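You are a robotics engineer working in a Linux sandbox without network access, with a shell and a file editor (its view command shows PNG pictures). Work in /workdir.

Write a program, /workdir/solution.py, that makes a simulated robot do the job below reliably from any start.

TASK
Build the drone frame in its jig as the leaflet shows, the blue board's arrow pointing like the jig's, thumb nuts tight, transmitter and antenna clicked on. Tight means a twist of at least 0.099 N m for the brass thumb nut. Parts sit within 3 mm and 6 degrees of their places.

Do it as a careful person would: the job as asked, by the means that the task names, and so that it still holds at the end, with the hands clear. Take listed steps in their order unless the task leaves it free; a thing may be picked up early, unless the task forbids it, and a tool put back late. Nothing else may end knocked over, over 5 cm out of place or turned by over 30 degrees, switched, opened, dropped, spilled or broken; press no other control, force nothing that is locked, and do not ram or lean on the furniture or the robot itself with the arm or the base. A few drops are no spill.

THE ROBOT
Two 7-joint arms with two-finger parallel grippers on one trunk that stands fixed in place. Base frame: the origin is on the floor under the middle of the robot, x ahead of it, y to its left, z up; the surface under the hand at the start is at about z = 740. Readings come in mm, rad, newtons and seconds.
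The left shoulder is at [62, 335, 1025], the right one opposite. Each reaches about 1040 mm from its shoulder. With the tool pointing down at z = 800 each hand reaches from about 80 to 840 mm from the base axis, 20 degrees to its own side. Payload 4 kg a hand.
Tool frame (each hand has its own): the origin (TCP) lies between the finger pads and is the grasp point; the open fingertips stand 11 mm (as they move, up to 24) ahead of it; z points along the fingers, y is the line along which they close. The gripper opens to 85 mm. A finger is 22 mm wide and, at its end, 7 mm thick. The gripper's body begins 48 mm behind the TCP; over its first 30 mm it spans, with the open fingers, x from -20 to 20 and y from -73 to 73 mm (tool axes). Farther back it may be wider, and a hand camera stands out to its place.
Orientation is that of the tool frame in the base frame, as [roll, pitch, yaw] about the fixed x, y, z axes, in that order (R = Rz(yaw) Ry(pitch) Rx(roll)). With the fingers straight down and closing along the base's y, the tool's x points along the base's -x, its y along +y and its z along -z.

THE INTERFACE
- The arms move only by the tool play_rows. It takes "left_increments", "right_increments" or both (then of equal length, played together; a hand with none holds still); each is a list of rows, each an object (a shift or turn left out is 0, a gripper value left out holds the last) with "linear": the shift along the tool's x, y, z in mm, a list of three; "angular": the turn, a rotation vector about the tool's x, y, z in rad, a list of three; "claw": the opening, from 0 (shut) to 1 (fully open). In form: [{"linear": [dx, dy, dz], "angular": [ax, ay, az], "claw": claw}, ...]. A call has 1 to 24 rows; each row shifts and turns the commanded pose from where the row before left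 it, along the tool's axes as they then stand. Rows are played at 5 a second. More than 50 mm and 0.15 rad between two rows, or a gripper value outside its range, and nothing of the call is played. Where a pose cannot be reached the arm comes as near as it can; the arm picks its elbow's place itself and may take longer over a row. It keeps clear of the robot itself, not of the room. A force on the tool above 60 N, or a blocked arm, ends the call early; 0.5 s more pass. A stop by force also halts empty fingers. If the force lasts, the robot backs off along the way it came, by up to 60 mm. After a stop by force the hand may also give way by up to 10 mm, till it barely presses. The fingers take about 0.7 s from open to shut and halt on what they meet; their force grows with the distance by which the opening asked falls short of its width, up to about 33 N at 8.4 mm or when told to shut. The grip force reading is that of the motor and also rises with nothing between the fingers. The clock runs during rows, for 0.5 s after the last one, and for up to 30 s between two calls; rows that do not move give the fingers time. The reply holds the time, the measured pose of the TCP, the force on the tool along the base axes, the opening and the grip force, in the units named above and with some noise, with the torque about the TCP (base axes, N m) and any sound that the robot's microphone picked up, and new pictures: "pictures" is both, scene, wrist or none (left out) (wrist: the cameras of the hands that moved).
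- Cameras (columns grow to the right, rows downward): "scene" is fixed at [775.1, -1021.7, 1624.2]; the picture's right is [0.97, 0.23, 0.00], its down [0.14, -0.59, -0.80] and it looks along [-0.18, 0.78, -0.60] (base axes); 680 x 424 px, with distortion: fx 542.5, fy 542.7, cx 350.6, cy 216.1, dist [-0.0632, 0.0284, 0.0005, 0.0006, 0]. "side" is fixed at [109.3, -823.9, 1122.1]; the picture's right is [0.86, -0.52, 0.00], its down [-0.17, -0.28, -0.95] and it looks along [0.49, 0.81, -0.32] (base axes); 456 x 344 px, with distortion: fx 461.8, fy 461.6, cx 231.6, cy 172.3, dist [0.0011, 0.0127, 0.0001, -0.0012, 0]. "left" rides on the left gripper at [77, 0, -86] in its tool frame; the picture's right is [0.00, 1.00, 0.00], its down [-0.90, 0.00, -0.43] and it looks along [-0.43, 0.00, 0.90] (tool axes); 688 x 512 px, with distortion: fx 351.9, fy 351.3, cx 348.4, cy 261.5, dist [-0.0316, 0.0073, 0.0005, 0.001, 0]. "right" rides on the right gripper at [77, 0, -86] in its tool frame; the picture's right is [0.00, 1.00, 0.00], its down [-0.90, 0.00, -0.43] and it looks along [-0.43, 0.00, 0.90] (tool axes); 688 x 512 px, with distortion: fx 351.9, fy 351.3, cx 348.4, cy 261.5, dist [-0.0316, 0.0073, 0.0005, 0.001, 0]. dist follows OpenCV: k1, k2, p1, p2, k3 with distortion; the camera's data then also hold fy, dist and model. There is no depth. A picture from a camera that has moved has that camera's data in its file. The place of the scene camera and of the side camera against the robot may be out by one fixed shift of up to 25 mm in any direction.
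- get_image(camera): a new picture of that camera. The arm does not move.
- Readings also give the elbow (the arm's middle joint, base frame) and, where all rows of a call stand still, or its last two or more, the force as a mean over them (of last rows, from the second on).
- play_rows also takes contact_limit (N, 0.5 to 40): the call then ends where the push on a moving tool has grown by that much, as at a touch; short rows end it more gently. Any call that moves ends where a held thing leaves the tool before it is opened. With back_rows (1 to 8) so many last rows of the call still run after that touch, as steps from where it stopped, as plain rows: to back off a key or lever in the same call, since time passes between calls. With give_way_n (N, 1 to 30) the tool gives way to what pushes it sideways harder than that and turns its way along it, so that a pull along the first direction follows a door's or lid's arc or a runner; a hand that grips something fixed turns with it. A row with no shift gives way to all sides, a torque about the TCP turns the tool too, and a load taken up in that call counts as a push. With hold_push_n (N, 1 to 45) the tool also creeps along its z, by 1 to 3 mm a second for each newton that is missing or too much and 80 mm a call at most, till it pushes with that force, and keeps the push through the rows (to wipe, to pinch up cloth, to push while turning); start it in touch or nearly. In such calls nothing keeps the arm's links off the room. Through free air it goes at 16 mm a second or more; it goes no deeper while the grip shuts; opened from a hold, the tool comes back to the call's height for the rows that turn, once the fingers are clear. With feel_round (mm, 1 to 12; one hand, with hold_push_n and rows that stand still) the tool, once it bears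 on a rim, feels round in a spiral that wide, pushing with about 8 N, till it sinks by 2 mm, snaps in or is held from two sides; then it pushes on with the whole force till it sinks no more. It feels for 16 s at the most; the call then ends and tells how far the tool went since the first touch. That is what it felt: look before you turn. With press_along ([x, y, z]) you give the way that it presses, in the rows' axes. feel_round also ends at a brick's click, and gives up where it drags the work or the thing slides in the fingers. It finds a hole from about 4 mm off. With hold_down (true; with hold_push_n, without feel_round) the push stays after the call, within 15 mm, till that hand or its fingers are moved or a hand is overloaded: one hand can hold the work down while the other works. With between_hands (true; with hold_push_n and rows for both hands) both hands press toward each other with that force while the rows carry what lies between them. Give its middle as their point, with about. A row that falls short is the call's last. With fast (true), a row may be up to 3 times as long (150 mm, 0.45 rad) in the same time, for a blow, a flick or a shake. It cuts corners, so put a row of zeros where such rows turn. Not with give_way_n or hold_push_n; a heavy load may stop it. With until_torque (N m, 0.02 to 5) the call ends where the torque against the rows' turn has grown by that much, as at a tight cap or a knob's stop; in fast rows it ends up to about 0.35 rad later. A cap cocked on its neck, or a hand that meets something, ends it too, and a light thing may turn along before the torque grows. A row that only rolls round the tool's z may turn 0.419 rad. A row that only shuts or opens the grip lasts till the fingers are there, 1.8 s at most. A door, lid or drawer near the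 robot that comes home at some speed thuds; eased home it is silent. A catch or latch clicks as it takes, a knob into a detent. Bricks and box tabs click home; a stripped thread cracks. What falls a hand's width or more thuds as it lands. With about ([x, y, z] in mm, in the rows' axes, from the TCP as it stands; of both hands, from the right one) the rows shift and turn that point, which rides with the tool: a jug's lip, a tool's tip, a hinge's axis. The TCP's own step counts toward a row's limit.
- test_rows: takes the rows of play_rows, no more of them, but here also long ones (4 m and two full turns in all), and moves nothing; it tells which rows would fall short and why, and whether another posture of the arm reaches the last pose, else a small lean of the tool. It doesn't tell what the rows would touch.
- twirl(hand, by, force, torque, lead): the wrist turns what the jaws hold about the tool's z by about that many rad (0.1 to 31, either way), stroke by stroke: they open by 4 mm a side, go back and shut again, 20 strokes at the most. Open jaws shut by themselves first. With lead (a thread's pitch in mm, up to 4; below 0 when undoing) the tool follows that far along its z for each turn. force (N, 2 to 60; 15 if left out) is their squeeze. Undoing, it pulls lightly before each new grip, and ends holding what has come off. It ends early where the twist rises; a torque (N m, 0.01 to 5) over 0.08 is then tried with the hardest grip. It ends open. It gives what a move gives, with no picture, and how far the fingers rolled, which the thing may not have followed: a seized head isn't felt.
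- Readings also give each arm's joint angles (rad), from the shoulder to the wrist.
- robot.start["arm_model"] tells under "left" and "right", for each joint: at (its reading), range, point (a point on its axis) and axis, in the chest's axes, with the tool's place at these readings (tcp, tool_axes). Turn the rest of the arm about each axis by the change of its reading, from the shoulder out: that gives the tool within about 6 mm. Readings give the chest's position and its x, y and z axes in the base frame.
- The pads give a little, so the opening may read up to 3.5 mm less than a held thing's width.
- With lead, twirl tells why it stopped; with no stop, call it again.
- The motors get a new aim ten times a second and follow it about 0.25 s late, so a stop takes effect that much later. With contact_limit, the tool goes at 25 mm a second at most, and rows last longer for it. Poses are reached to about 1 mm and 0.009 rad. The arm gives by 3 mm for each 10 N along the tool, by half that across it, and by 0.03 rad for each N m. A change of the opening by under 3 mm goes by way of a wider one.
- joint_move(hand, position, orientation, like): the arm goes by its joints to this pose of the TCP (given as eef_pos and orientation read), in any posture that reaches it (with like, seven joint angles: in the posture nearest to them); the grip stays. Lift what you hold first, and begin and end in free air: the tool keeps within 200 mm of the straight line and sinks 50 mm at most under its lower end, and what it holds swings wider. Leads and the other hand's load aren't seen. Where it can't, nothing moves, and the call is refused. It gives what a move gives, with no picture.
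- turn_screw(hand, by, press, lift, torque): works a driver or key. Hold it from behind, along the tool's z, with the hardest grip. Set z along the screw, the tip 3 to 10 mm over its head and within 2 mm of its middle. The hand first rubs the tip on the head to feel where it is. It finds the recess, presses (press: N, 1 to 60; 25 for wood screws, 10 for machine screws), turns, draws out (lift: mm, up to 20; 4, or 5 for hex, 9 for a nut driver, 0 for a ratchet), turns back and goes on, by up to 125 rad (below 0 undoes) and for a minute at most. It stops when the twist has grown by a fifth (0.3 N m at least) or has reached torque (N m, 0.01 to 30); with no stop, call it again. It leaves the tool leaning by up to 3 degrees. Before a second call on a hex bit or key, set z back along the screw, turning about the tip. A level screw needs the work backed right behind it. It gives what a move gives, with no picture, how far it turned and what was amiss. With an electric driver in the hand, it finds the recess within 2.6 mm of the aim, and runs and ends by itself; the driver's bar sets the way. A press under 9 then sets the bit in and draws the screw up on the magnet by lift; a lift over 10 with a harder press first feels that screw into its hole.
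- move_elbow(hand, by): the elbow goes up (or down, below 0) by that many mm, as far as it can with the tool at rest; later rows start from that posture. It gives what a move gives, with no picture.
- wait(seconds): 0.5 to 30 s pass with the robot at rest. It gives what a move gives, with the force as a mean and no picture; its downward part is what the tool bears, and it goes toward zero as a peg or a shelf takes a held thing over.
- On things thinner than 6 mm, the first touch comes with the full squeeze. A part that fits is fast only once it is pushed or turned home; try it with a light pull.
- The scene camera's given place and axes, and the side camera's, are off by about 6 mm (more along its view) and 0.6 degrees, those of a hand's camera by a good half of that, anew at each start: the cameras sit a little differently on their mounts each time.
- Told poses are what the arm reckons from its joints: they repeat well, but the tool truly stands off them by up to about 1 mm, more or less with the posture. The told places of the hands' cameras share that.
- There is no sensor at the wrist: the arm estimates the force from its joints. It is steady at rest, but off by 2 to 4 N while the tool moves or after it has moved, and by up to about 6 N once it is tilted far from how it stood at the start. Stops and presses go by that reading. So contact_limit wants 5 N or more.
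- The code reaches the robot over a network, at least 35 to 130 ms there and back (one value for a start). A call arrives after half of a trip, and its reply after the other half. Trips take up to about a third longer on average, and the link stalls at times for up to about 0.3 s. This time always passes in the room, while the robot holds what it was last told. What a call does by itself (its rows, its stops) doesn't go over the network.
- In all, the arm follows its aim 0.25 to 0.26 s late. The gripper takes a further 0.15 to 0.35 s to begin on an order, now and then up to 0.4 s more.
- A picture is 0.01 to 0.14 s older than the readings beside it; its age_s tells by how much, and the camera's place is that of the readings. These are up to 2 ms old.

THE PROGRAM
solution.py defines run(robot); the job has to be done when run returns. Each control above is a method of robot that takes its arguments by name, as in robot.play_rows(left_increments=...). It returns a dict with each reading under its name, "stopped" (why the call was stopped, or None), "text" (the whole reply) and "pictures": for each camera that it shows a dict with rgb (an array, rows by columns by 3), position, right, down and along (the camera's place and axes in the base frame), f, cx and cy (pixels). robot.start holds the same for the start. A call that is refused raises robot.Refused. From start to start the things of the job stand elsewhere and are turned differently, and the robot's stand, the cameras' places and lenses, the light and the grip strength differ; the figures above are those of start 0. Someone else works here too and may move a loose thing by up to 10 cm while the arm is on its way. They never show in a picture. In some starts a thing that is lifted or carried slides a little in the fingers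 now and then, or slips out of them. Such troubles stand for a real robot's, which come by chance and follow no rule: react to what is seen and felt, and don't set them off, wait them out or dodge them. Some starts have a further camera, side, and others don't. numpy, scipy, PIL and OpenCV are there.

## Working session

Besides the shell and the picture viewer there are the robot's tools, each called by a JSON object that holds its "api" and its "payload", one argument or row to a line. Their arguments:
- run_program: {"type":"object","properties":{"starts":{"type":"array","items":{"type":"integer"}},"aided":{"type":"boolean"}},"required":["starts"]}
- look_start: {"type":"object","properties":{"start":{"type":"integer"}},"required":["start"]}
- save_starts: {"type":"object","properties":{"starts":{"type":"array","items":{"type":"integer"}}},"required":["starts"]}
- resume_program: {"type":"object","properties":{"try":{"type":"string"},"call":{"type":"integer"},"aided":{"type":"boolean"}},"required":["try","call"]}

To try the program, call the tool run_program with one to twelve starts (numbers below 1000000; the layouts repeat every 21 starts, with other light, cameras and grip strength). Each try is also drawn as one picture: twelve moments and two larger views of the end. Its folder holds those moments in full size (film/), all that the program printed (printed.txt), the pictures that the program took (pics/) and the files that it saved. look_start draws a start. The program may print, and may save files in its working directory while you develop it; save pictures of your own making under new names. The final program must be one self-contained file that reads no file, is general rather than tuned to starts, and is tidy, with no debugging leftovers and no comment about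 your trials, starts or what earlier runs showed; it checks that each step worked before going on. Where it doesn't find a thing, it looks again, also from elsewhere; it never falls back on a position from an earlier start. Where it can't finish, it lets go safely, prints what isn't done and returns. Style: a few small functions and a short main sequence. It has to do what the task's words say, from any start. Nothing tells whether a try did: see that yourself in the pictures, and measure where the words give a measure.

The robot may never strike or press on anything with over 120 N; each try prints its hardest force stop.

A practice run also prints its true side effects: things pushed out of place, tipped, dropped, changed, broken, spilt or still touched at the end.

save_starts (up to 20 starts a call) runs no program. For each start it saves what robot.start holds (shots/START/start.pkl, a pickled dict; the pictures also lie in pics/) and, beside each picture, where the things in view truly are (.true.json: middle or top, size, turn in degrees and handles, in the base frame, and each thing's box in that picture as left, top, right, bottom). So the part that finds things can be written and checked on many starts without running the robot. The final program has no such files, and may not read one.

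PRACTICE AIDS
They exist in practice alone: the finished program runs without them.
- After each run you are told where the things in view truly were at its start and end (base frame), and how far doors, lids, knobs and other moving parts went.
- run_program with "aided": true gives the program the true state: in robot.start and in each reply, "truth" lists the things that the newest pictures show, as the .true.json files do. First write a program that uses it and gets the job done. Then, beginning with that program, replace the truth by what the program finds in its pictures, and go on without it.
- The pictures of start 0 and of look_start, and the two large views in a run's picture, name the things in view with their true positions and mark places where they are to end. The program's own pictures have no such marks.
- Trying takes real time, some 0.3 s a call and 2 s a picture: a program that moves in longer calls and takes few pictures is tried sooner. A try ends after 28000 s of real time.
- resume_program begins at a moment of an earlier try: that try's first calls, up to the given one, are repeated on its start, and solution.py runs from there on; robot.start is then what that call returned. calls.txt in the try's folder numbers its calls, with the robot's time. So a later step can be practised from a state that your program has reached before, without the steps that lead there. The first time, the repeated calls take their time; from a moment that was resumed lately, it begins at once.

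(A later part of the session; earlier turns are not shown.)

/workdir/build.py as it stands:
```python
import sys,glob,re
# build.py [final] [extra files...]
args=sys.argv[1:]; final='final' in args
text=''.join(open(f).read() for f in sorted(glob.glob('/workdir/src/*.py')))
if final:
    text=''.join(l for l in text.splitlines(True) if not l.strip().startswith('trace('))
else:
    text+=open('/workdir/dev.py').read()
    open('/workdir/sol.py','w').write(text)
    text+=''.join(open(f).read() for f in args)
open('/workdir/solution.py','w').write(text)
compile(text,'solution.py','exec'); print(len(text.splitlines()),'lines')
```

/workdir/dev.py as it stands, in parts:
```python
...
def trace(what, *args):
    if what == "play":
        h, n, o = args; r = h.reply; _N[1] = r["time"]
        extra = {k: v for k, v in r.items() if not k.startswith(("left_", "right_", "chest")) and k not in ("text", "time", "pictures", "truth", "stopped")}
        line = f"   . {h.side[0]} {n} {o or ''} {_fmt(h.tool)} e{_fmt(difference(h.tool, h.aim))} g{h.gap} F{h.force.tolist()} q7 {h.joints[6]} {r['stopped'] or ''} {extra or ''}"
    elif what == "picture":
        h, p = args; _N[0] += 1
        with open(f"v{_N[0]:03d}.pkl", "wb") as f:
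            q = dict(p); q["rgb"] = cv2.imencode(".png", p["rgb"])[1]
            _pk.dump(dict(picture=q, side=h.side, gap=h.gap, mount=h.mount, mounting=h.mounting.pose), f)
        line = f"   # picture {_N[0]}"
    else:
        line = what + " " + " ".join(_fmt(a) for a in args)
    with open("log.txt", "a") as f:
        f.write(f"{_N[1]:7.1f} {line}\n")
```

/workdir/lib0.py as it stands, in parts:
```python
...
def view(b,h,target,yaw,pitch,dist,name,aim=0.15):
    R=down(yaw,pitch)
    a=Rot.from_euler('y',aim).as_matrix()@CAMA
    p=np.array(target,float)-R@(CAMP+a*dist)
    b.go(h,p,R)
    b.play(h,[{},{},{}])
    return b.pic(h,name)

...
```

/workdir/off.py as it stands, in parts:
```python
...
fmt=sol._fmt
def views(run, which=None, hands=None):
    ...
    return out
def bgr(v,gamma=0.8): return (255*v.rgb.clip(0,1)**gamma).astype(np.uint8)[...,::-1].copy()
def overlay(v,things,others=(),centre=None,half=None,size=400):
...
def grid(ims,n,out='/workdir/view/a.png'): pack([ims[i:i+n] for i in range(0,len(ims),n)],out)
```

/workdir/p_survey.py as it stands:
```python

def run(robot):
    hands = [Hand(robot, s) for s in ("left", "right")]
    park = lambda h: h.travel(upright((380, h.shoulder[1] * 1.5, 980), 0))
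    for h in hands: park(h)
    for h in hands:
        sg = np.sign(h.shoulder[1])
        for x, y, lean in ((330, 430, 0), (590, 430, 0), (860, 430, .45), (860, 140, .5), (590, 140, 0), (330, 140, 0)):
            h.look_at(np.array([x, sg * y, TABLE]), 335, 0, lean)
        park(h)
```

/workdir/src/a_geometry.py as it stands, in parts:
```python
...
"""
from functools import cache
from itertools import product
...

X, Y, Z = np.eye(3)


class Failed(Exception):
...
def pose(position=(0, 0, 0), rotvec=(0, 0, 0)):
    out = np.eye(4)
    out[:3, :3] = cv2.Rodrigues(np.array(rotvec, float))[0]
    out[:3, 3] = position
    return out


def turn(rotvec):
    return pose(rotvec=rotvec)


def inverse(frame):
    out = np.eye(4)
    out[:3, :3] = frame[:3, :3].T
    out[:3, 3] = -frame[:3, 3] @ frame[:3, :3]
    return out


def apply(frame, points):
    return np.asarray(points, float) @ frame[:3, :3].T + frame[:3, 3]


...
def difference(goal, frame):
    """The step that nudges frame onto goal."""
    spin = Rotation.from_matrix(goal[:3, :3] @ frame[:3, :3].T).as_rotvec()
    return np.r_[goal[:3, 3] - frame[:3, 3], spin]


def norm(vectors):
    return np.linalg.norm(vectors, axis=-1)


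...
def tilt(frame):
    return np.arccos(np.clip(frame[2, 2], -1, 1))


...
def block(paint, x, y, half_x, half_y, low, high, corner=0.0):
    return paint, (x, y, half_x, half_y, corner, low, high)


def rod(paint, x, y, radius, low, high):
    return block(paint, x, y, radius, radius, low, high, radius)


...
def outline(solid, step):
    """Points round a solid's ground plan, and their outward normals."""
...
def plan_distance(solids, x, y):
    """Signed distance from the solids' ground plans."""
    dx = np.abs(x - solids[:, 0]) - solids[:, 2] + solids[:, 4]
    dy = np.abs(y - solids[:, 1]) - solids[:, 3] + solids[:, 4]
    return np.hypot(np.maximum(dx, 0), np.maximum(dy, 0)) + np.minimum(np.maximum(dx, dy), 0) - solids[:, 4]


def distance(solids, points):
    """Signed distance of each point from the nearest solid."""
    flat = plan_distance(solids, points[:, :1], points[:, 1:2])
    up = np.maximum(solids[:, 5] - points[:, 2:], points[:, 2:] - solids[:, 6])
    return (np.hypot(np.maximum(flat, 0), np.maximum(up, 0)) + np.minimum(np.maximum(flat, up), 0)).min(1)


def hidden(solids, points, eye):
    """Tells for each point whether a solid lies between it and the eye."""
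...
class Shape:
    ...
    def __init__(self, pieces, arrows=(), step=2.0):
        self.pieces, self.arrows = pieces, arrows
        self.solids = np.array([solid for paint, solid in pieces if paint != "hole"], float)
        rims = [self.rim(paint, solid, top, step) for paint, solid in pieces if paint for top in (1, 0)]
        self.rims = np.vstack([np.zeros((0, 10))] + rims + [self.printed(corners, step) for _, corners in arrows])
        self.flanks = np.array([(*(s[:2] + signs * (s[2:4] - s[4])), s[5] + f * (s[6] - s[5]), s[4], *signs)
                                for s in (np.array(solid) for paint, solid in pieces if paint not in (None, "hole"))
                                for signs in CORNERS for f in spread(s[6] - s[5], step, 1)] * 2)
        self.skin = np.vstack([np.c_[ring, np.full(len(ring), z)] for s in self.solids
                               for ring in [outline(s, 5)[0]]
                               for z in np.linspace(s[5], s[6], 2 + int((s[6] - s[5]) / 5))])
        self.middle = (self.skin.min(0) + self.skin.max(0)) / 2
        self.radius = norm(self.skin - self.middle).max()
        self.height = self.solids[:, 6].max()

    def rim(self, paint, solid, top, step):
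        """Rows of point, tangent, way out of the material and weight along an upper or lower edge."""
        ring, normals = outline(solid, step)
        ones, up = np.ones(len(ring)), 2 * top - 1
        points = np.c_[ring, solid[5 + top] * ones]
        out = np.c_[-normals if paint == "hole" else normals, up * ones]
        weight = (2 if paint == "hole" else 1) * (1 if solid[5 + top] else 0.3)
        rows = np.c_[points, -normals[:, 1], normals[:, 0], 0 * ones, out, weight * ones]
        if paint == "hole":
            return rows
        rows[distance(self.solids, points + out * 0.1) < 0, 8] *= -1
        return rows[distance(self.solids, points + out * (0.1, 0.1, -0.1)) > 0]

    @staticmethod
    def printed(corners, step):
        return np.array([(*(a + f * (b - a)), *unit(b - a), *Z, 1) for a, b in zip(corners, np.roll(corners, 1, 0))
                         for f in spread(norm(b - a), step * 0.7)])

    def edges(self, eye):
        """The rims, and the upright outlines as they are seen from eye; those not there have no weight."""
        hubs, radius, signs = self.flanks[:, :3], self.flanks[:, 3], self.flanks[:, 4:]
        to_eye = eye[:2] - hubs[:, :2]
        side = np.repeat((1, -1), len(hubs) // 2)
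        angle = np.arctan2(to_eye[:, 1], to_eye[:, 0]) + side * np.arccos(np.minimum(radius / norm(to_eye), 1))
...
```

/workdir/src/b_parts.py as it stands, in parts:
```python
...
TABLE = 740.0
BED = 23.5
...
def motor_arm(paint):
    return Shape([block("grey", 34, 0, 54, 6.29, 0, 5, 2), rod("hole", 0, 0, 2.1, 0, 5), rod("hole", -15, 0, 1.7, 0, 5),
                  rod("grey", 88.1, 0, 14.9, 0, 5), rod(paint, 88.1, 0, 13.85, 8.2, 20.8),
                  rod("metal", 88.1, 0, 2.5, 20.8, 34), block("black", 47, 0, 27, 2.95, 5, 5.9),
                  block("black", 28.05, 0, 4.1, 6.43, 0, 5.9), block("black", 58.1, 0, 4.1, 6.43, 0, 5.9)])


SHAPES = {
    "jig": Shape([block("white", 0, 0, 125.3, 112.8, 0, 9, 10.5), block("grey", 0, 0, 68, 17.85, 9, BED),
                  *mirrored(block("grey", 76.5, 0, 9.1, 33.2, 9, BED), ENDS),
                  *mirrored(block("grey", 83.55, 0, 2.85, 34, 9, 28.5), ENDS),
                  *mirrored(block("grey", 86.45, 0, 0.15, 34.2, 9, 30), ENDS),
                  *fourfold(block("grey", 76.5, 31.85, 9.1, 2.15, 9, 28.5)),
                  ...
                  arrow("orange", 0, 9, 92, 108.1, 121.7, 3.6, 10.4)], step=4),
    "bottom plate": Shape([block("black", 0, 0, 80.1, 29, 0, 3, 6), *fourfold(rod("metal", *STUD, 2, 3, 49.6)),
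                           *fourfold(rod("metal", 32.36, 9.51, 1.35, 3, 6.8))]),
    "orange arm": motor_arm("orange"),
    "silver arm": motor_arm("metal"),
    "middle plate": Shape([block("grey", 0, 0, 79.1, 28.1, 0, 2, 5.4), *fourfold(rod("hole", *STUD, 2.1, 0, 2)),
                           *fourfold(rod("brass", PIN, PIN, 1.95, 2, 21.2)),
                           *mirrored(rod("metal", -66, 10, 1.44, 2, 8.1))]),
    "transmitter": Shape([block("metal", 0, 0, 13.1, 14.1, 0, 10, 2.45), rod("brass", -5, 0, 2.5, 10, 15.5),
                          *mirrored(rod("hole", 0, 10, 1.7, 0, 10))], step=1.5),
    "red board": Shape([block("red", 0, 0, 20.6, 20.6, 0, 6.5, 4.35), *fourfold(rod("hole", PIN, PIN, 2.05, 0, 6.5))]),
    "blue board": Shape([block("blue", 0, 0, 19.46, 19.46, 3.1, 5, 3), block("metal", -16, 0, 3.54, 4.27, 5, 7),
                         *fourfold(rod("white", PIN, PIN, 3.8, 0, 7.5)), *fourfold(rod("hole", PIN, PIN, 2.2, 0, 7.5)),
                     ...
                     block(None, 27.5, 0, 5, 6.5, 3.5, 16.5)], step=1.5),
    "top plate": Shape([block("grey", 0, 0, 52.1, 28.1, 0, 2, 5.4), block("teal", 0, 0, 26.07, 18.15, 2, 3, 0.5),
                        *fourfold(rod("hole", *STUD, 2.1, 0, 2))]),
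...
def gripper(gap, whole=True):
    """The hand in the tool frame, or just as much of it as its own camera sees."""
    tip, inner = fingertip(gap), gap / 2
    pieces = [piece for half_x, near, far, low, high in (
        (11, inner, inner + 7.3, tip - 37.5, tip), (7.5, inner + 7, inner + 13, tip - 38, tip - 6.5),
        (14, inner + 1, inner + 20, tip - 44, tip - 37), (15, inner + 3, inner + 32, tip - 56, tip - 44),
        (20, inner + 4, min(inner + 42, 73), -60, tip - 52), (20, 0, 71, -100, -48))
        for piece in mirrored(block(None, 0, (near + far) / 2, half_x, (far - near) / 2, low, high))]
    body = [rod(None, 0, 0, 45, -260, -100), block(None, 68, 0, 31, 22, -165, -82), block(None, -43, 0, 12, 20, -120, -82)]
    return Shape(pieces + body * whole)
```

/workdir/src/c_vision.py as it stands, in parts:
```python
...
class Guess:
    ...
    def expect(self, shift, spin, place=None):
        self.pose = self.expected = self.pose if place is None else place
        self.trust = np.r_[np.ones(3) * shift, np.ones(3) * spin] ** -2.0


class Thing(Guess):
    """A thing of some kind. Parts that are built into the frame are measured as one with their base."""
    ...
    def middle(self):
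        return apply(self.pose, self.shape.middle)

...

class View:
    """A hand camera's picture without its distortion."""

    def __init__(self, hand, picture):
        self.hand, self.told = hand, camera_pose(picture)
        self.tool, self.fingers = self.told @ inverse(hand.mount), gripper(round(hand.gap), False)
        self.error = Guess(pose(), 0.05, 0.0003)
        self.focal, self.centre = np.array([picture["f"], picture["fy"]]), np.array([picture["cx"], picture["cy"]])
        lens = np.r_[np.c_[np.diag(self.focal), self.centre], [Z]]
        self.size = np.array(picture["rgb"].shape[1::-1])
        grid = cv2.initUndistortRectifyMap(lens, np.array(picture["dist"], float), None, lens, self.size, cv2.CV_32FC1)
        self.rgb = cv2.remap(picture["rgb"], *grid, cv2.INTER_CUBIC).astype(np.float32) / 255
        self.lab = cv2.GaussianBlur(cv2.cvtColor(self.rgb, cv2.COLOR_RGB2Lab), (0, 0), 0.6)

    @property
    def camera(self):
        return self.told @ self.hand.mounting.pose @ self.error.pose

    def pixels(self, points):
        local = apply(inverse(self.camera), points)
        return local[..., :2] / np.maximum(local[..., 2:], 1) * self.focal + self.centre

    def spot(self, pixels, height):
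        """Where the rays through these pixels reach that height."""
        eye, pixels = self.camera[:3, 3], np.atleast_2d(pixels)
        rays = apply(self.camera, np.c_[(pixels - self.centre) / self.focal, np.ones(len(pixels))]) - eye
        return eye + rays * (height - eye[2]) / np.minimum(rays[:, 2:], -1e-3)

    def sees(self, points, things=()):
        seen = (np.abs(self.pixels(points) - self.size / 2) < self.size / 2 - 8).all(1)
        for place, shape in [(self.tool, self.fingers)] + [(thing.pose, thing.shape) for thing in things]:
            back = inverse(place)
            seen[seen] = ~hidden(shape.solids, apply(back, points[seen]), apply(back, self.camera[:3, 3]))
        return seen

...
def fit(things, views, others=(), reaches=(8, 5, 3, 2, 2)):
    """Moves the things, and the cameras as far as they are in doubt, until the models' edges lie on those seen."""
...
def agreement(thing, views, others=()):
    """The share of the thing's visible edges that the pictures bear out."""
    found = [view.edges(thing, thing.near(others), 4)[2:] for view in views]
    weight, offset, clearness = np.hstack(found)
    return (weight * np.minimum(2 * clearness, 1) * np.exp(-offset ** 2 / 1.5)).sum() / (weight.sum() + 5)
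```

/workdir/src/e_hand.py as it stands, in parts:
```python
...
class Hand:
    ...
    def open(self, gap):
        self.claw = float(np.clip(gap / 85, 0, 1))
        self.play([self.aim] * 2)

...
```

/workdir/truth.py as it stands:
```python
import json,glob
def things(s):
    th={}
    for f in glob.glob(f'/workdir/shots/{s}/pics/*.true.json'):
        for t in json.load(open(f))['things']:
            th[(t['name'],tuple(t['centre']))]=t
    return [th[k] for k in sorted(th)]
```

View /workdir/view/a.png

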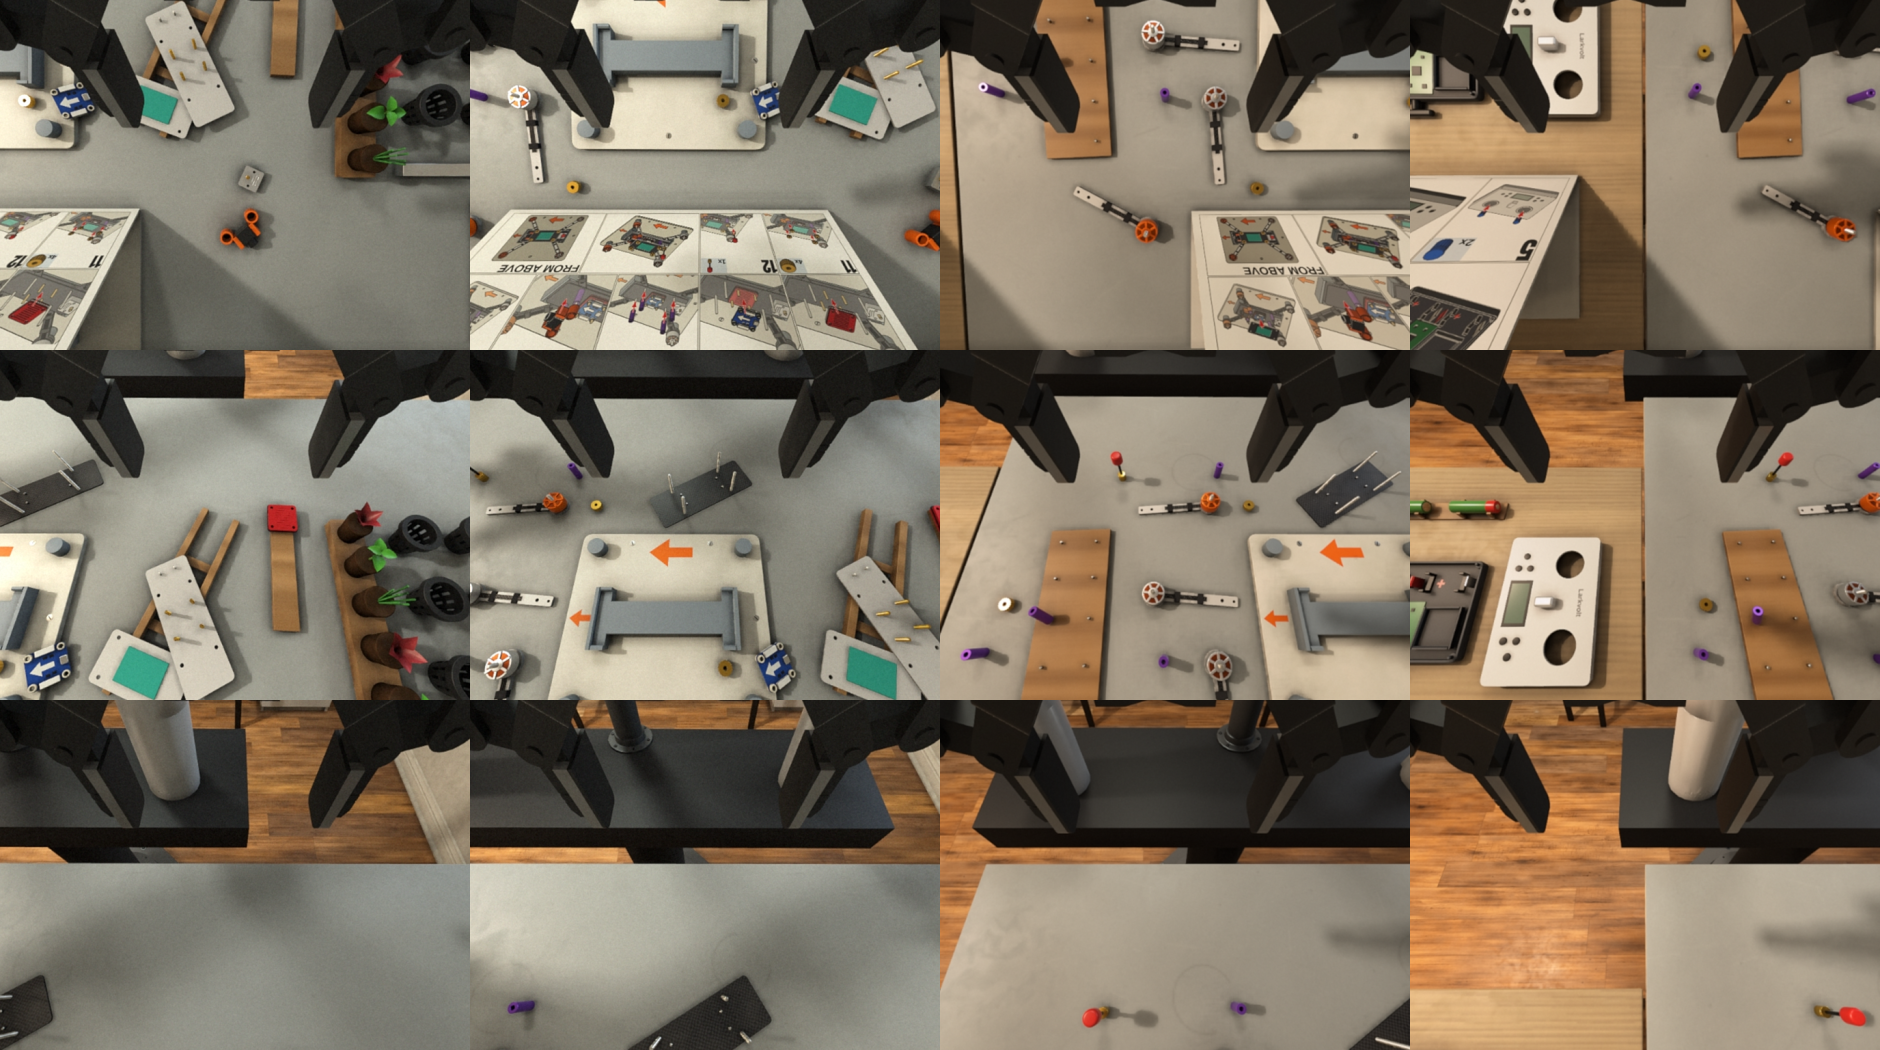

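```bash
cd /workdir; sed -n 3p runs/009_start113/log.txt | cut -c130-; python - <<'E'
s=open('/workdir/src/a_geometry.py').read()
s=s.replace('''        self.height = self.solids[:, 6].max()
''','''        self.height = self.solids[:, 6].max()

    @cached_property
    def patches(self):
        """Some points on each paint, and some on the upper edges."""
        found = {"edge": [self.rims[self.rims[:, 8] > 0, :3] + 0.15 * self.rims[self.rims[:, 8] > 0, 6:9]]}
        holes = np.array([solid for paint, solid in self.pieces if paint == "hole"]).reshape(-1, 7)
        for paint, solid in self.pieces:
            ring, normals = outline(solid, 2)
            plan = solid[:2] + RANDOM.uniform(-1, 1, (int(solid[2] * solid[3]), 2)) * solid[2:4]
            plan = plan[plan_distance(np.array([solid]), *plan.T) < -0.5]
            points = np.vstack([np.c_[plan, np.full(len(plan), solid[6] + 0.15)]]
                               + [np.c_[ring + 0.1 * normals, np.full(len(ring), z)]
                                  for z in np.arange(solid[5] + 1.5, solid[6] - 1, 3)])
            points = points[(distance(self.solids, points) > 0) & (distance(self.solids, points + 4 * Z) > 0)
                            & (plan_distance(holes, points[:, :1], points[:, 1:2]) > 0.5).all(1)]
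            for ink, corners in self.arrows:
                inked = np.array([cv2.pointPolygonTest(np.float32(corners[:, :2]), p[:2], False) > 0 for p in points])
                found.setdefault(ink, []).append(points[inked > 0])
                points = points[inked == 0]
            if paint not in (None, "hole"):
                found.setdefault(paint, []).append(points)
        return {paint: RANDOM.permutation(np.vstack(points))[:70 if paint == "edge" else 35]
                for paint, points in found.items()}
''')
s=s.replace("from functools import cache","from functools import cache, cached_property").replace("X, Y, Z = np.eye(3)\n","X, Y, Z = np.eye(3)\nRANDOM = np.random.default_rng(0)\n")
open('/workdir/src/a_geometry.py','w').write(s)
s=open('/workdir/src/c_vision.py').read()
s=s.replace('''        self.rgb = cv2.remap(picture["rgb"], *grid, cv2.INTER_CUBIC).astype(np.float32) / 255
        self.lab = cv2.GaussianBlur(cv2.cvtColor(self.rgb, cv2.COLOR_RGB2Lab), (0, 0), 0.6)
''','''        self.rgb = cv2.remap(picture["rgb"], *grid, cv2.INTER_CUBIC)
        self.lab = cv2.GaussianBlur(cv2.cvtColor(self.rgb / np.float32(255), cv2.COLOR_RGB2Lab), (0, 0), 0.6)

    @cached_property
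    def paints(self):
        """How much each pixel looks like each paint, from 0 to 100; the fingers' own pixels tell nothing."""
        maps = paint_maps(cv2.GaussianBlur(self.rgb / np.float32(self.hand.grey), (0, 0), 0.7), self.lab)
        coarse = np.stack(np.meshgrid(*(np.arange(1.5, side, 4) for side in self.size)), -1)
        back = inverse(self.tool)
        covered = hidden(self.fingers.solids, apply(back, self.spot(coarse.reshape(-1, 2), 0)),
                         apply(back, self.camera[:3, 3]))
        covered = cv2.dilate(np.uint8(covered).reshape(coarse.shape[:2]), np.ones((3, 3)))
        covered[[0, -1]] = covered[:, [0, -1]] = 1
        maps[cv2.resize(covered, self.size, interpolation=cv2.INTER_NEAREST) > 0] = 25
        return maps

    def paint_at(self, points, paint):
        column, row = np.moveaxis(np.clip(self.pixels(points) + 0.5, 0, self.size - 1).astype(int), -1, 0)
        return self.paints[row, column, PAINTS.index(paint)] / 100
''')
s=s.replace('''class View:
''','''HUES = {"orange": (18, 11, 0.62), "brass": (45, 11, 0.42), "red": (356, 12, 0.55), "purple": (277, 22, 0.3),
        "blue": (220, 18, 0.48), "teal": (170, 20, 0.3), "wood": (29, 10, 0.25)}
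PAINTS = [*HUES, "black", "metal", "grey", "white", "edge"]


def paint_maps(rgb, lab):
    """Takes colours in which the table is (1, 1, 1)."""
    def over(values, limit, width):
        return np.clip((values - limit) / width + 0.5, 0, 1)

    hue, saturation, value = cv2.split(cv2.cvtColor(rgb, cv2.COLOR_RGB2HSV))
    maps = [over(-np.abs((hue - middle + 180) % 360 - 180), -half, 6) * over(saturation, least, 0.16)
            * over(value, 0.22, 0.1) for middle, half, least in HUES.values()]
    plain = over(-saturation, -0.3, 0.16)
    slope = np.hypot(*(norm(cv2.Sobel(lab, cv2.CV_32F, *order)) for order in ((1, 0), (0, 1))))
    maps += [over(-value, -0.58, 0.3) * over(-saturation * value, -0.14, 0.1), plain, plain * over(value, 0.55, 0.3),
             plain * over(value, 1.05, 0.5), cv2.GaussianBlur(over(slope, 20, 24), (0, 0), 1.2)]
    return np.uint8(100 * np.stack(maps, -1))


class View:
''')
open('/workdir/src/c_vision.py','w').write(s)
s=open('/workdir/off.py').read()
s=s.replace("(255*v.rgb.clip(0,1)**gamma)","(255*(v.rgb/255)**gamma)")
open('/workdir/off.py','w').write(s)
s=open('/workdir/dev.py').read()
s=s.replace('''("left_", "right_", "chest")''','''("left_", "right_", "chest", "left joints allow", "right joints allow")''').replace("mounting=h.mounting.pose)","mounting=h.mounting.pose, grey=getattr(h, 'grey', None))")
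open('/workdir/dev.py','w').write(s)
E
cat > src/d_finding.py <<'E'


# ---------------------------------------------------------------- finding

def table_colour(views):
    colours = np.vstack([view.rgb[:300:6, ::6].reshape(-1, 3) for view in views]).astype(float)
    plain = (np.ptp(colours, axis=1) < 0.3 * colours.max(1)) & (colours.max(1) > 0.6 * np.median(colours))
    return np.median(colours[plain], axis=0)
E
python build.py p_survey.py; python - <<'E'
from off import *
cols=np.array([(0,120,255),(0,220,220),(0,0,255),(200,0,160),(255,60,0),(200,220,0),(40,70,100),(0,0,0),(128,128,128),(128,128,128),(255,255,255)])
ims=[]
for s in range(105,115):
    vs=views(f'009_start{s}')
    for h in (vs[0].hand,vs[6].hand): h.grey=table_colour([v for v in vs if v.hand is h])
    print(s,vs[0].hand.grey,vs[6].hand.grey,[int(table_colour([v])[1]) for v in vs])
    if s in (105,107,109,110,111,112):
      for v in (vs[1],vs[10]):
        t=time.time(); p=v.paints[...,:11]*np.array([2,2,2,2,2,2,.9,1.2,.3,.6,1.]); t=time.time()-t
        im=cols[p.argmax(-1)].astype(np.uint8); im[p.max(-1)<20]=(0,160,0); im[(v.paints==25).all(-1)]=(80,0,80)
        ims.append(cv2.resize(im[::-1,::-1],(470,350),interpolation=cv2.INTER_AREA))
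print(t)
grid(ims,4)
E
```

```text
eft joints allow a turn about the tool's z of": [2.443, -5.061]}
636 lines
105 [134. 132. 124.] [160. 153. 142.] [128, 109, 101, 169, 144, 144, 164, 158, 139, 140, 151, 156]
106 [111. 110. 103.] [140. 142. 135.] [113, 84, 93, 97, 129, 136, 138, 141, 104, 154, 136, 151]
107 [150. 150. 151.] [149. 150. 150.] [147, 137, 112, 158, 169, 167, 158, 148, 139, 148, 148, 158]
108 [116. 125. 130.] [123.  128.5 130. ] [130, 103, 86, 163, 128, 130, 136, 130, 119, 121, 127, 133]
109 [107. 110. 106.] [130. 127. 119.] [116, 77, 94, 101, 111, 129, 139, 135, 93, 117, 122, 135]
110 [126. 131. 135.] [140. 145. 144.] [126, 111, 112, 142, 153, 141, 161, 162, 138, 132, 150, 143]
111 [94. 95. 91.] [120. 118. 109.] [89, 86, 84, 96, 107, 121, 142, 119, 98, 108, 112, 128]
112 [93. 96. 96.] [135. 138. 136.] [92, 88, 89, 109, 106, 99, 145, 133, 128, 118, 142, 146]
113 [141. 140. 129.] [160. 148. 129.] [131, 154, 126, 162, 146, 145, 161, 143, 141, 146, 152, 149]
114 [127. 131. 128.] [120. 127. 124.] [133, 118, 101, 164, 139, 136, 124, 124, 107, 130, 143, 129]
0.12944579124450684
```

View /workdir/view/a.png

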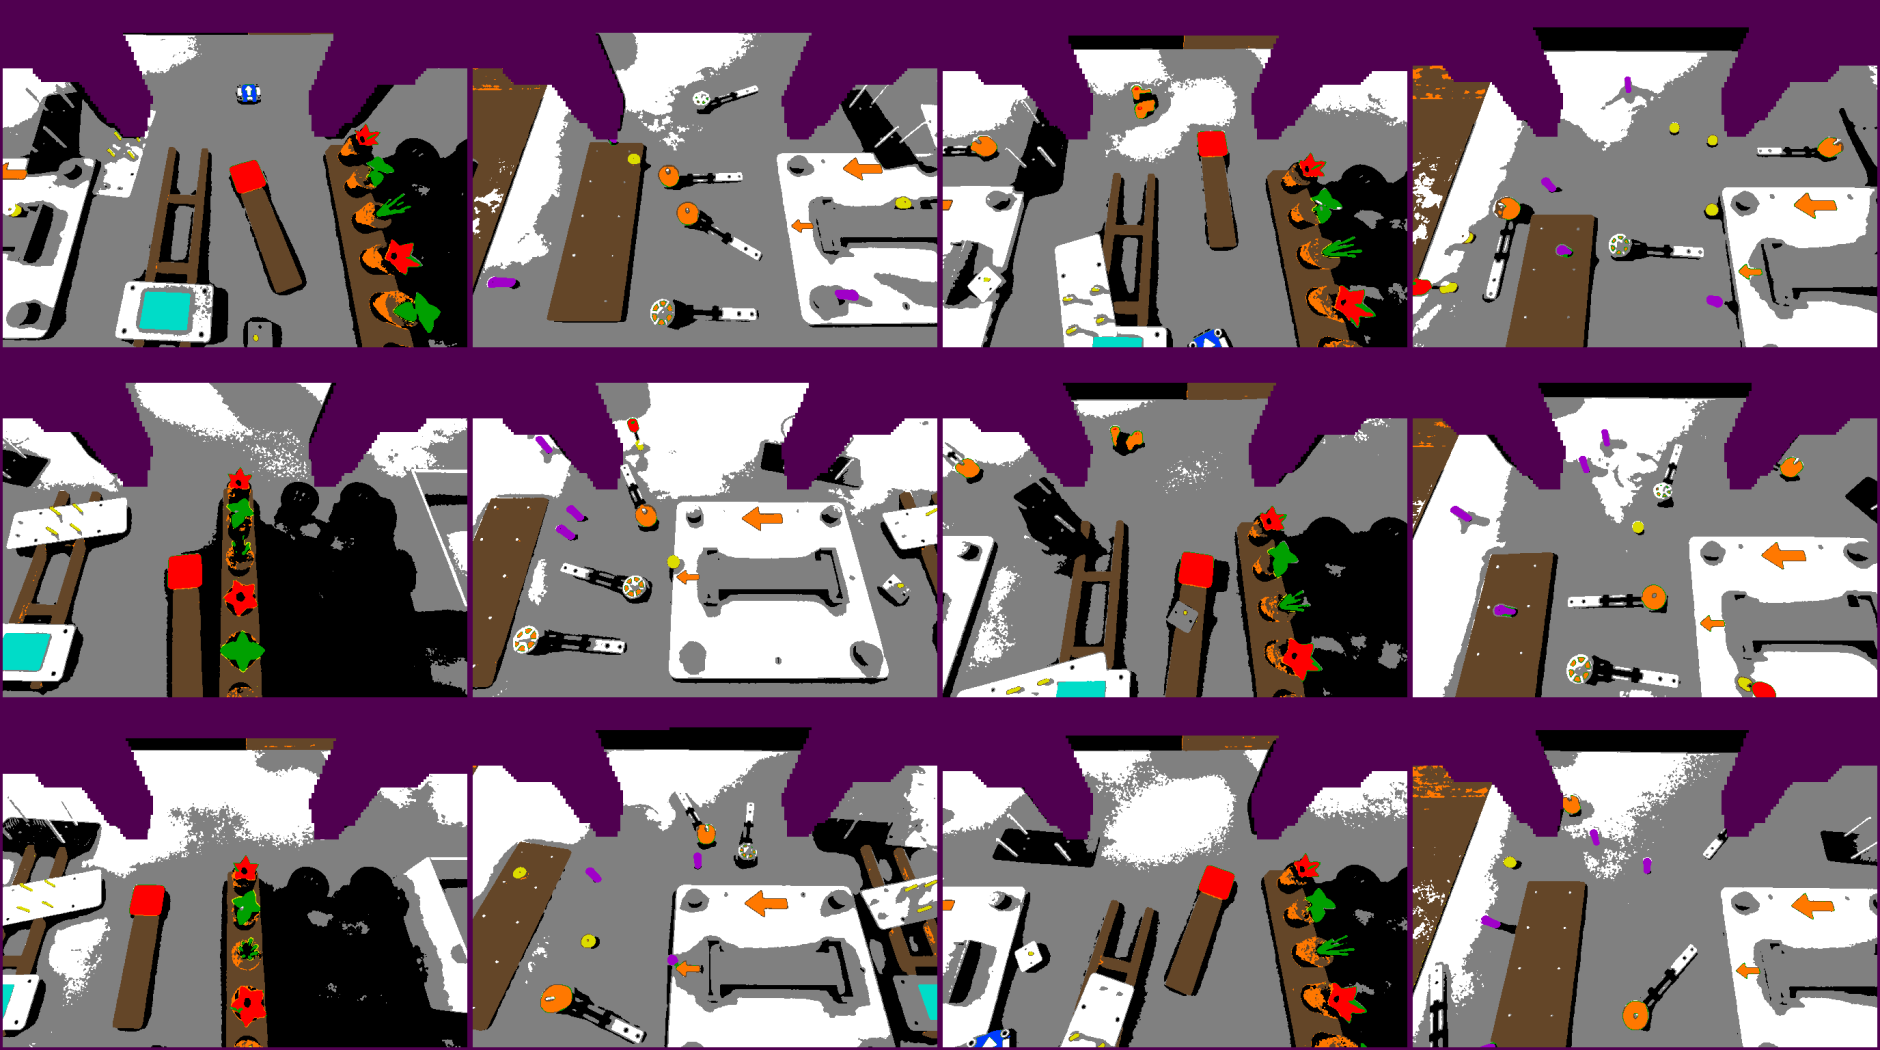

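```bash
cd /workdir
sed -i 's/(20, inner + 4, min(inner + 42, 73), -60, tip - 52), (20, 0, 71, -100, -48))/(20, inner + 4, min(inner + 42, 73), -60, tip - 52), (20, 0, 60, -100, -48))/; s/(14, inner + 1, inner + 20, tip - 44, tip - 37)/(14, inner + 1, inner + 23, tip - 44, tip - 37)/; s/(7.5, inner + 7, inner + 13, tip - 38, tip - 6.5),/(7.5, inner + 7, inner + 13, tip - 22, tip - 6.5),\n        (8, inner + 7, inner + 17, tip - 38, tip - 22),/' src/b_parts.py
cat >> src/d_finding.py <<'E'


# For each kind: the paint that gives it away, and the least and greatest half width of a patch of it.
MARKS = {"jig": ("orange", 7, 17), "spacer": ("purple", 2.5, 9), "top plate": ("teal", 4, 24), "red board": ("red", 9, 30),
         "blue board": ("blue", 2.5, 24), "antenna": ("red", 4, 13), "nut": ("brass", 3, 12),
         "camera": ("orange", 3, 14), "orange arm": ("orange", 8, 20), "silver arm": ("orange", 1.2, 16),
         "middle plate": ("brass", 0.8, 4.5), "transmitter": ("brass", 0.8, 5), "bottom plate": ("black", 11, 45)}


def seeds(kind, view):
    """Spots where a thing of this kind may show its telling paint."""
    paint, thinnest, thickest = MARKS[kind]
    mask = cv2.morphologyEx(np.uint8(view.paints[..., PAINTS.index(paint)] > 35), cv2.MORPH_CLOSE, np.ones((7, 7)))
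    depth = cv2.distanceTransform(mask, cv2.DIST_L2, 3)
    smooth = cv2.GaussianBlur(depth, (0, 0), 2)
    rows, columns = np.nonzero((smooth == cv2.dilate(smooth, np.ones((17, 17)))) & (depth > 0))
    spots = view.spot(np.c_[columns, rows], TABLE + 4 + SHAPES[kind].patches[paint][:, 2].mean())
    widths = depth[rows, columns] * apply(inverse(view.camera), spots)[:, 2] / view.focal[0]
    return spots[(widths > thinnest) & (widths < thickest) & on_bench(spots)]


def on_bench(points):
    return (points[..., 0] > 200) & (points[..., 0] < 1080) & (np.abs(points[..., 1]) < 700)


def resemblance(shape, places, views):
    """For each pose, how well the pictures show the shape's paints and edges there."""
    shares = []
    for paint, points in shape.patches.items():
        points = points @ places[:, :3, :3].transpose(0, 2, 1) + places[:, None, :3, 3]
        shares += [np.mean([view.paint_at(points, paint).mean(1) for view in views], 0)] * (1 + (paint == "edge"))
    return np.exp(np.log(np.add(shares, 0.05)).mean(0))


def shaken(shape, places, spread):
    count = len(places)
    size = spread * RANDOM.uniform(0.2, 1.3, (count, 1)) * np.where(RANDOM.random((count, 1)) < 0.5, 1, (1, 1, 0, 0, 0, 1))
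    step = RANDOM.normal(size=(count, 6)) * size
    out = places.copy()
    out[:, :3, :3] = Rotation.from_rotvec(step[:, 3:] / shape.radius).as_matrix() @ places[:, :3, :3]
    out[:, :3, 3] += step[:, :3] + (places[:, :3, :3] - out[:, :3, :3]) @ shape.middle
    return out


def search(kind, spot, views, count=900, chains=8, brood=20):
    """The pose at which a thing that has its telling paint at this spot fits the pictures best."""
    shape, marks = SHAPES[kind], SHAPES[kind].patches[MARKS[kind][0]]
    leans = RANDOM.choice([0, 0, 0, 0.12, 0.25] + [0.9, np.pi / 2] * int(shape.radius < 38), count)
    angles = np.c_[RANDOM.uniform(-np.pi, np.pi, count), leans, RANDOM.uniform(-np.pi, np.pi, count)]
    places = np.tile(pose(), (count, 1, 1))
    places[:, :3, :3] = Rotation.from_euler("zxz", angles).as_matrix()
    places[:, :3, 3] = spot - np.einsum("nij,nj->ni", places[:, :3, :3], RANDOM.choice(marks, count))
    places[:, 2, 3] = TABLE + RANDOM.choice([0, 0, 0, 9, 9, BED], count) - (places[:, 2, :3] @ shape.skin[::5].T).min(1)
    scores = resemblance(shape, places, views)
    places = places[np.argsort(-scores)[:chains]]
    for spread in np.geomspace(2 + shape.radius / 12, 0.8, 12):
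        young = shaken(shape, np.repeat(places, brood, 0), spread)
        young[::brood] = places
        scores = resemblance(shape, young, views).reshape(chains, brood)
        places = young.reshape(chains, brood, 4, 4)[np.arange(chains), scores.argmax(1)]
    return places[scores.max(1).argmax()], scores.max()


def likeness(thing, views, others=()):
    """From 0 to 1: how well the pictures show this thing at its pose, as far as nothing hides it."""
    shares = []
    for paint, points in thing.shape.patches.items():
        points = apply(thing.pose, points)
        seen = np.concatenate([view.paint_at(points[view.sees(points, [thing, *thing.near(others)])], paint)
                               for view in views])
        shares.append((seen.sum() + 1) / (len(seen) + 2))
    return agreement(thing, views, others) * np.exp(np.log(shares).mean())


def oriented(thing, views, others=()):
    """Of the poses that look nearly alike, the one that fits best."""
    flips = [turn(Z * np.pi * k / 2) for k in range(4)] + [pose(2 * thing.shape.middle, X * np.pi)]
    rivals = [Thing(thing.kind, thing.pose @ flip, 3, 3 / thing.shape.radius) for flip in flips]
    return max((rival for rival in rivals if tilt(rival.pose) < 2), key=lambda rival: likeness(rival, views, others))


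def detect(kind, views, known=()):
    """Everything in the pictures that looks like this kind and is no known thing, the best match first."""
    found, tried = [], []
    for spot in np.vstack([seeds(kind, view) for view in views]):
        taken = [*known, *(thing for score, thing in found if score > 0.5)]
        if any(norm(spot - other) < 4 for other in tried) or clearance(spot[None], taken).min() < 2:
            continue
        tried.append(spot)
        near = sorted((view for view in views if view.sees(spot[None])[0]), key=lambda v: norm(v.camera[:3, 3] - spot))[:3]
        place, rough = search(kind, spot, near) if near else (None, 0)
        if rough > 0.35:
            thing = oriented(Thing(kind, place), near, known)
            fit([thing], near, known, (5, 3, 2, 2))
            thing = oriented(thing, near, known)
            found.append((likeness(thing, near, known), thing))
            trace("candidate", thing, rough, found[-1][0], len(near))
    return sorted(found, key=lambda pair: -pair[0])


def clearance(points, things):
    """Each point's distance from the nearest of the things."""
    return np.min([np.full(len(points), 99.0)] + [distance(thing.shape.solids, apply(inverse(thing.pose), points))
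                   for thing in things if norm(points - thing.middle).min() < thing.shape.radius + 30], axis=0)
E
python build.py p_survey.py; cat > t_det.py <<'E'
from off import *
import sys
from truth import things
NAMES={'bottom plate':'bottom plate','middle plate':'middle plate','top plate':'top plate','orange arm':'orange motor arm','silver arm':'silver motor arm','spacer':'purple spacer','red board':'red speed controller','blue board':'blue flight controller','camera':'orange camera','nut':'brass thumb nut'}
COUNT={'orange arm':2,'silver arm':2,'spacer':4,'nut':4}
for s in map(int,sys.argv[1:]):
    vs=views(f'009_start{s}'); t0=time.time()
    for h in (vs[0].hand,vs[6].hand): h.grey=table_colour([v for v in vs if v.hand is h])
    f=detect('jig',vs); jig=f[0][1]
    jig.expect((10,10,.5),(.001,.001,.1),pose((*jig.pose[:2,3],TABLE),Z*np.arctan2(jig.pose[1,0],jig.pose[0,0])))
    for h in (vs[0].hand,vs[6].hand): h.mounting.expect((3,3,6),0.006)
    for v in vs: v.error.expect(.4,.001)
    fit([jig],vs,(),(14,14,10,10,8,5,3,2,2))
    for h in (vs[0].hand,vs[6].hand): h.mounting.expect(1e-4,1e-6)
    print(s,'jig',[round(float(a),2) for a,_ in f][:3],fmt(jig),round(likeness(jig,vs),2),[fmt(difference(v.hand.mounting.pose,pose())) for v in (vs[0],vs[6])],round(time.time()-t0))
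    known=[jig]; out=[]
    for kind in list(MARKS)[1:]:
        t0=time.time(); f=detect(kind,vs,known[1:]); keep=[]
        for sc,t in f:
            if all(norm(t.middle-k.middle)>t.shape.radius*.5 for _,k in keep): keep.append((sc,t))
        n=COUNT.get(kind,1); tr=[np.array(t['centre']) for t in things(s%21) if t['name']==NAMES.get(kind)]
        known+=[t for _,t in keep[:n]]
        miss=[c for c in tr if min([norm(c-t.middle) for _,t in keep[:n]]+[99])>3]
        out.append(f"{kind[:6]} "+' '.join(f'{a*100:.0f}' for a,_ in keep[:n])+'|'+' '.join(f'{a*100:.0f}' for a,_ in keep[n:n+1])+f' {time.time()-t0:.0f}s'+(f' MISS {fmt(miss)} {fmt([t.middle.round() for _,t in keep[:n]])}' if miss else ''))
    print('   ','; '.join(out),flush=True)
    pickle.dump(([(t.kind,t.pose) for t in known],[v.hand.mounting.pose for v in (vs[0],vs[6])]),open(f'view/det{s}.pkl','wb'))
E
export OMP_NUM_THREADS=1 OPENBLAS_NUM_THREADS=1; (timeout 500 python t_det.py 105 > /tmp/a.txt 2>&1 &  timeout 500 python t_det.py 113 > /tmp/b.txt 2>&1; wait); cat /tmp/a.txt /tmp/b.txt
```

```text
741 lines
105 jig [0.43, 0.42, 0.07] <jig [586.50 101.31 739.71 y-90.0 t0.0,-0.0]> 0.68 ['(-2.45 5.24 5.65 -0.32 0.09 -0.08)', '(2.54 1.74 -3.76 -0.10 -0.13 0.29)'] 6
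Traceback (most recent call last):
  File "/workdir/t_det.py", line 18, in <module>
    t0=time.time(); f=detect(kind,vs,known[1:]); keep=[]
                      ~~~~~~^^^^^^^^^^^^^^^^^^^
  File "/workdir/sol.py", line 568, in detect
    for spot in np.vstack([seeds(kind, view) for view in views]):
                           ~~~~~^^^^^^^^^^^^
  File "/workdir/sol.py", line 500, in seeds
    spots = view.spot(np.c_[columns, rows], TABLE + 4 + SHAPES[kind].patches[paint][:, 2].mean())
                                                        ~~~~~~~~~~~~~~~~~~~~^^^^^^^
KeyError: 'orange'
113 jig [0.64, 0.63, 0.13] <jig [636.72 96.80 739.61 y-89.9 t0.0,0.0]> 0.69 ['(0.09 -0.54 -2.25 -0.05 -0.13 -0.06)', '(-0.03 1.47 -0.00 0.01 0.07 0.09)'] 5
Traceback (most recent call last):
  File "/workdir/t_det.py", line 18, in <module>
    t0=time.time(); f=detect(kind,vs,known[1:]); keep=[]
                      ~~~~~~^^^^^^^^^^^^^^^^^^^
  File "/workdir/sol.py", line 568, in detect
    for spot in np.vstack([seeds(kind, view) for view in views]):
                           ~~~~~^^^^^^^^^^^^
  File "/workdir/sol.py", line 500, in seeds
    spots = view.spot(np.c_[columns, rows], TABLE + 4 + SHAPES[kind].patches[paint][:, 2].mean())
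                                                        ~~~~~~~~~~~~~~~~~~~~^^^^^^^
KeyError: 'orange'
```

```bash
cd /workdir; python - <<'E'
s=open('/workdir/src/b_parts.py').read()
s=s.replace('''                  rod("grey", 88.1, 0, 14.9, 0, 5), rod(paint, 88.1, 0, 13.85, 8.2, 20.8),
                  rod("metal", 88.1, 0, 2.5, 20.8, 34), block("black", 47, 0, 27, 2.95, 5, 5.9),
''','''                  rod("metal", 88.1, 0, 14.9, 0, 5), rod(paint, 88.1, 0, 13.85, 8.2, 20.7),
                  rod("orange", 88.1, 0, 11.8, 20.7, 20.8), rod("metal", 88.1, 0, 2.5, 20.8, 34),
                  block("black", 47, 0, 27, 2.95, 5, 5.9),
''')
open('/workdir/src/b_parts.py','w').write(s)
E
python build.py p_survey.py; export OMP_NUM_THREADS=1 OPENBLAS_NUM_THREADS=1; (timeout 500 python t_det.py 105 > /tmp/a.txt 2>&1 &  timeout 500 python t_det.py 113 > /tmp/b.txt 2>&1; wait); cat /tmp/a.txt /tmp/b.txt
```

```text
742 lines
105 jig [0.43, 0.42, 0.07] <jig [586.50 101.31 739.71 y-90.0 t0.0,-0.0]> 0.68 ['(-2.45 5.24 5.65 -0.32 0.09 -0.08)', '(2.54 1.74 -3.76 -0.10 -0.13 0.29)'] 6
    spacer 71 71 52 27|25 1s MISS [[455.0, -277.0, 763.0]] [[654.0, -376.0, 757.0], [669.0, 26.0, 763.0], [793.0, -126.0, 754.0], [446.0, -274.0, 757.0]]; top pl 87|13 1s; red bo 82|26 0s; blue b 68|24 1s; antenn 24|22 1s; nut 51 46 46 26|23 1s MISS [[352.0, -318.0, 745.0], [760.0, -348.0, 745.0]] [[490.0, -240.0, 759.0], [558.0, 139.0, 755.0], [351.0, -318.0, 749.0], [804.0, 215.0, 747.0]]; camera 66|32 4s; orange 61 60|15 1s; silver 59 49|47 12s; middle 68|18 9s; transm 42|38 5s; bottom 69|26 5s
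113 jig [0.64, 0.63, 0.13] <jig [636.72 96.80 739.61 y-89.9 t0.0,0.0]> 0.69 ['(0.09 -0.54 -2.25 -0.05 -0.13 -0.06)', '(-0.03 1.47 -0.00 0.01 0.07 0.09)'] 5
    spacer 72 69 65 56|28 1s MISS [[419.0, -60.0, 755.0], [636.0, -288.0, 764.0], [676.0, -357.0, 755.0], [683.0, -143.0, 755.0]] [[418.0, -64.0, 754.0], [675.0, -361.0, 755.0], [682.0, -147.0, 754.0], [635.0, -292.0, 764.0]]; top pl 70|18 2s MISS [[694.0, 333.0, 754.0]] [[693.0, 330.0, 755.0]]; red bo 84|37 1s MISS [[503.0, 507.0, 754.0]] [[502.0, 504.0, 755.0]]; blue b 65|18 3s MISS [[689.0, 227.0, 752.0]] [[688.0, 223.0, 753.0]]; antenn 45|25 1s; nut 79 71 50 40|38 1s MISS [[622.0, -343.0, 745.0], [800.0, -24.0, 745.0]] [[476.0, -21.0, 743.0], [800.0, -28.0, 744.0], [690.0, 170.0, 746.0], [426.0, -220.0, 748.0]]; camera 63|33 4s MISS [[862.0, 451.0, 750.0]] [[861.0, 448.0, 749.0]]; orange 65 59|16 2s MISS [[481.0, -124.0, 757.0], [831.0, -209.0, 757.0]] [[831.0, -212.0, 757.0], [479.0, -128.0, 757.0]]; silver 49 44|38 12s MISS [[613.0, -111.0, 757.0], [733.0, -77.0, 757.0]] [[733.0, -81.0, 757.0], [612.0, -115.0, 757.0]]; middle 65|23 12s MISS [[641.0, 379.0, 765.0]] [[640.0, 376.0, 766.0]]; transm 57|37 7s; bottom 72|24 69s
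```

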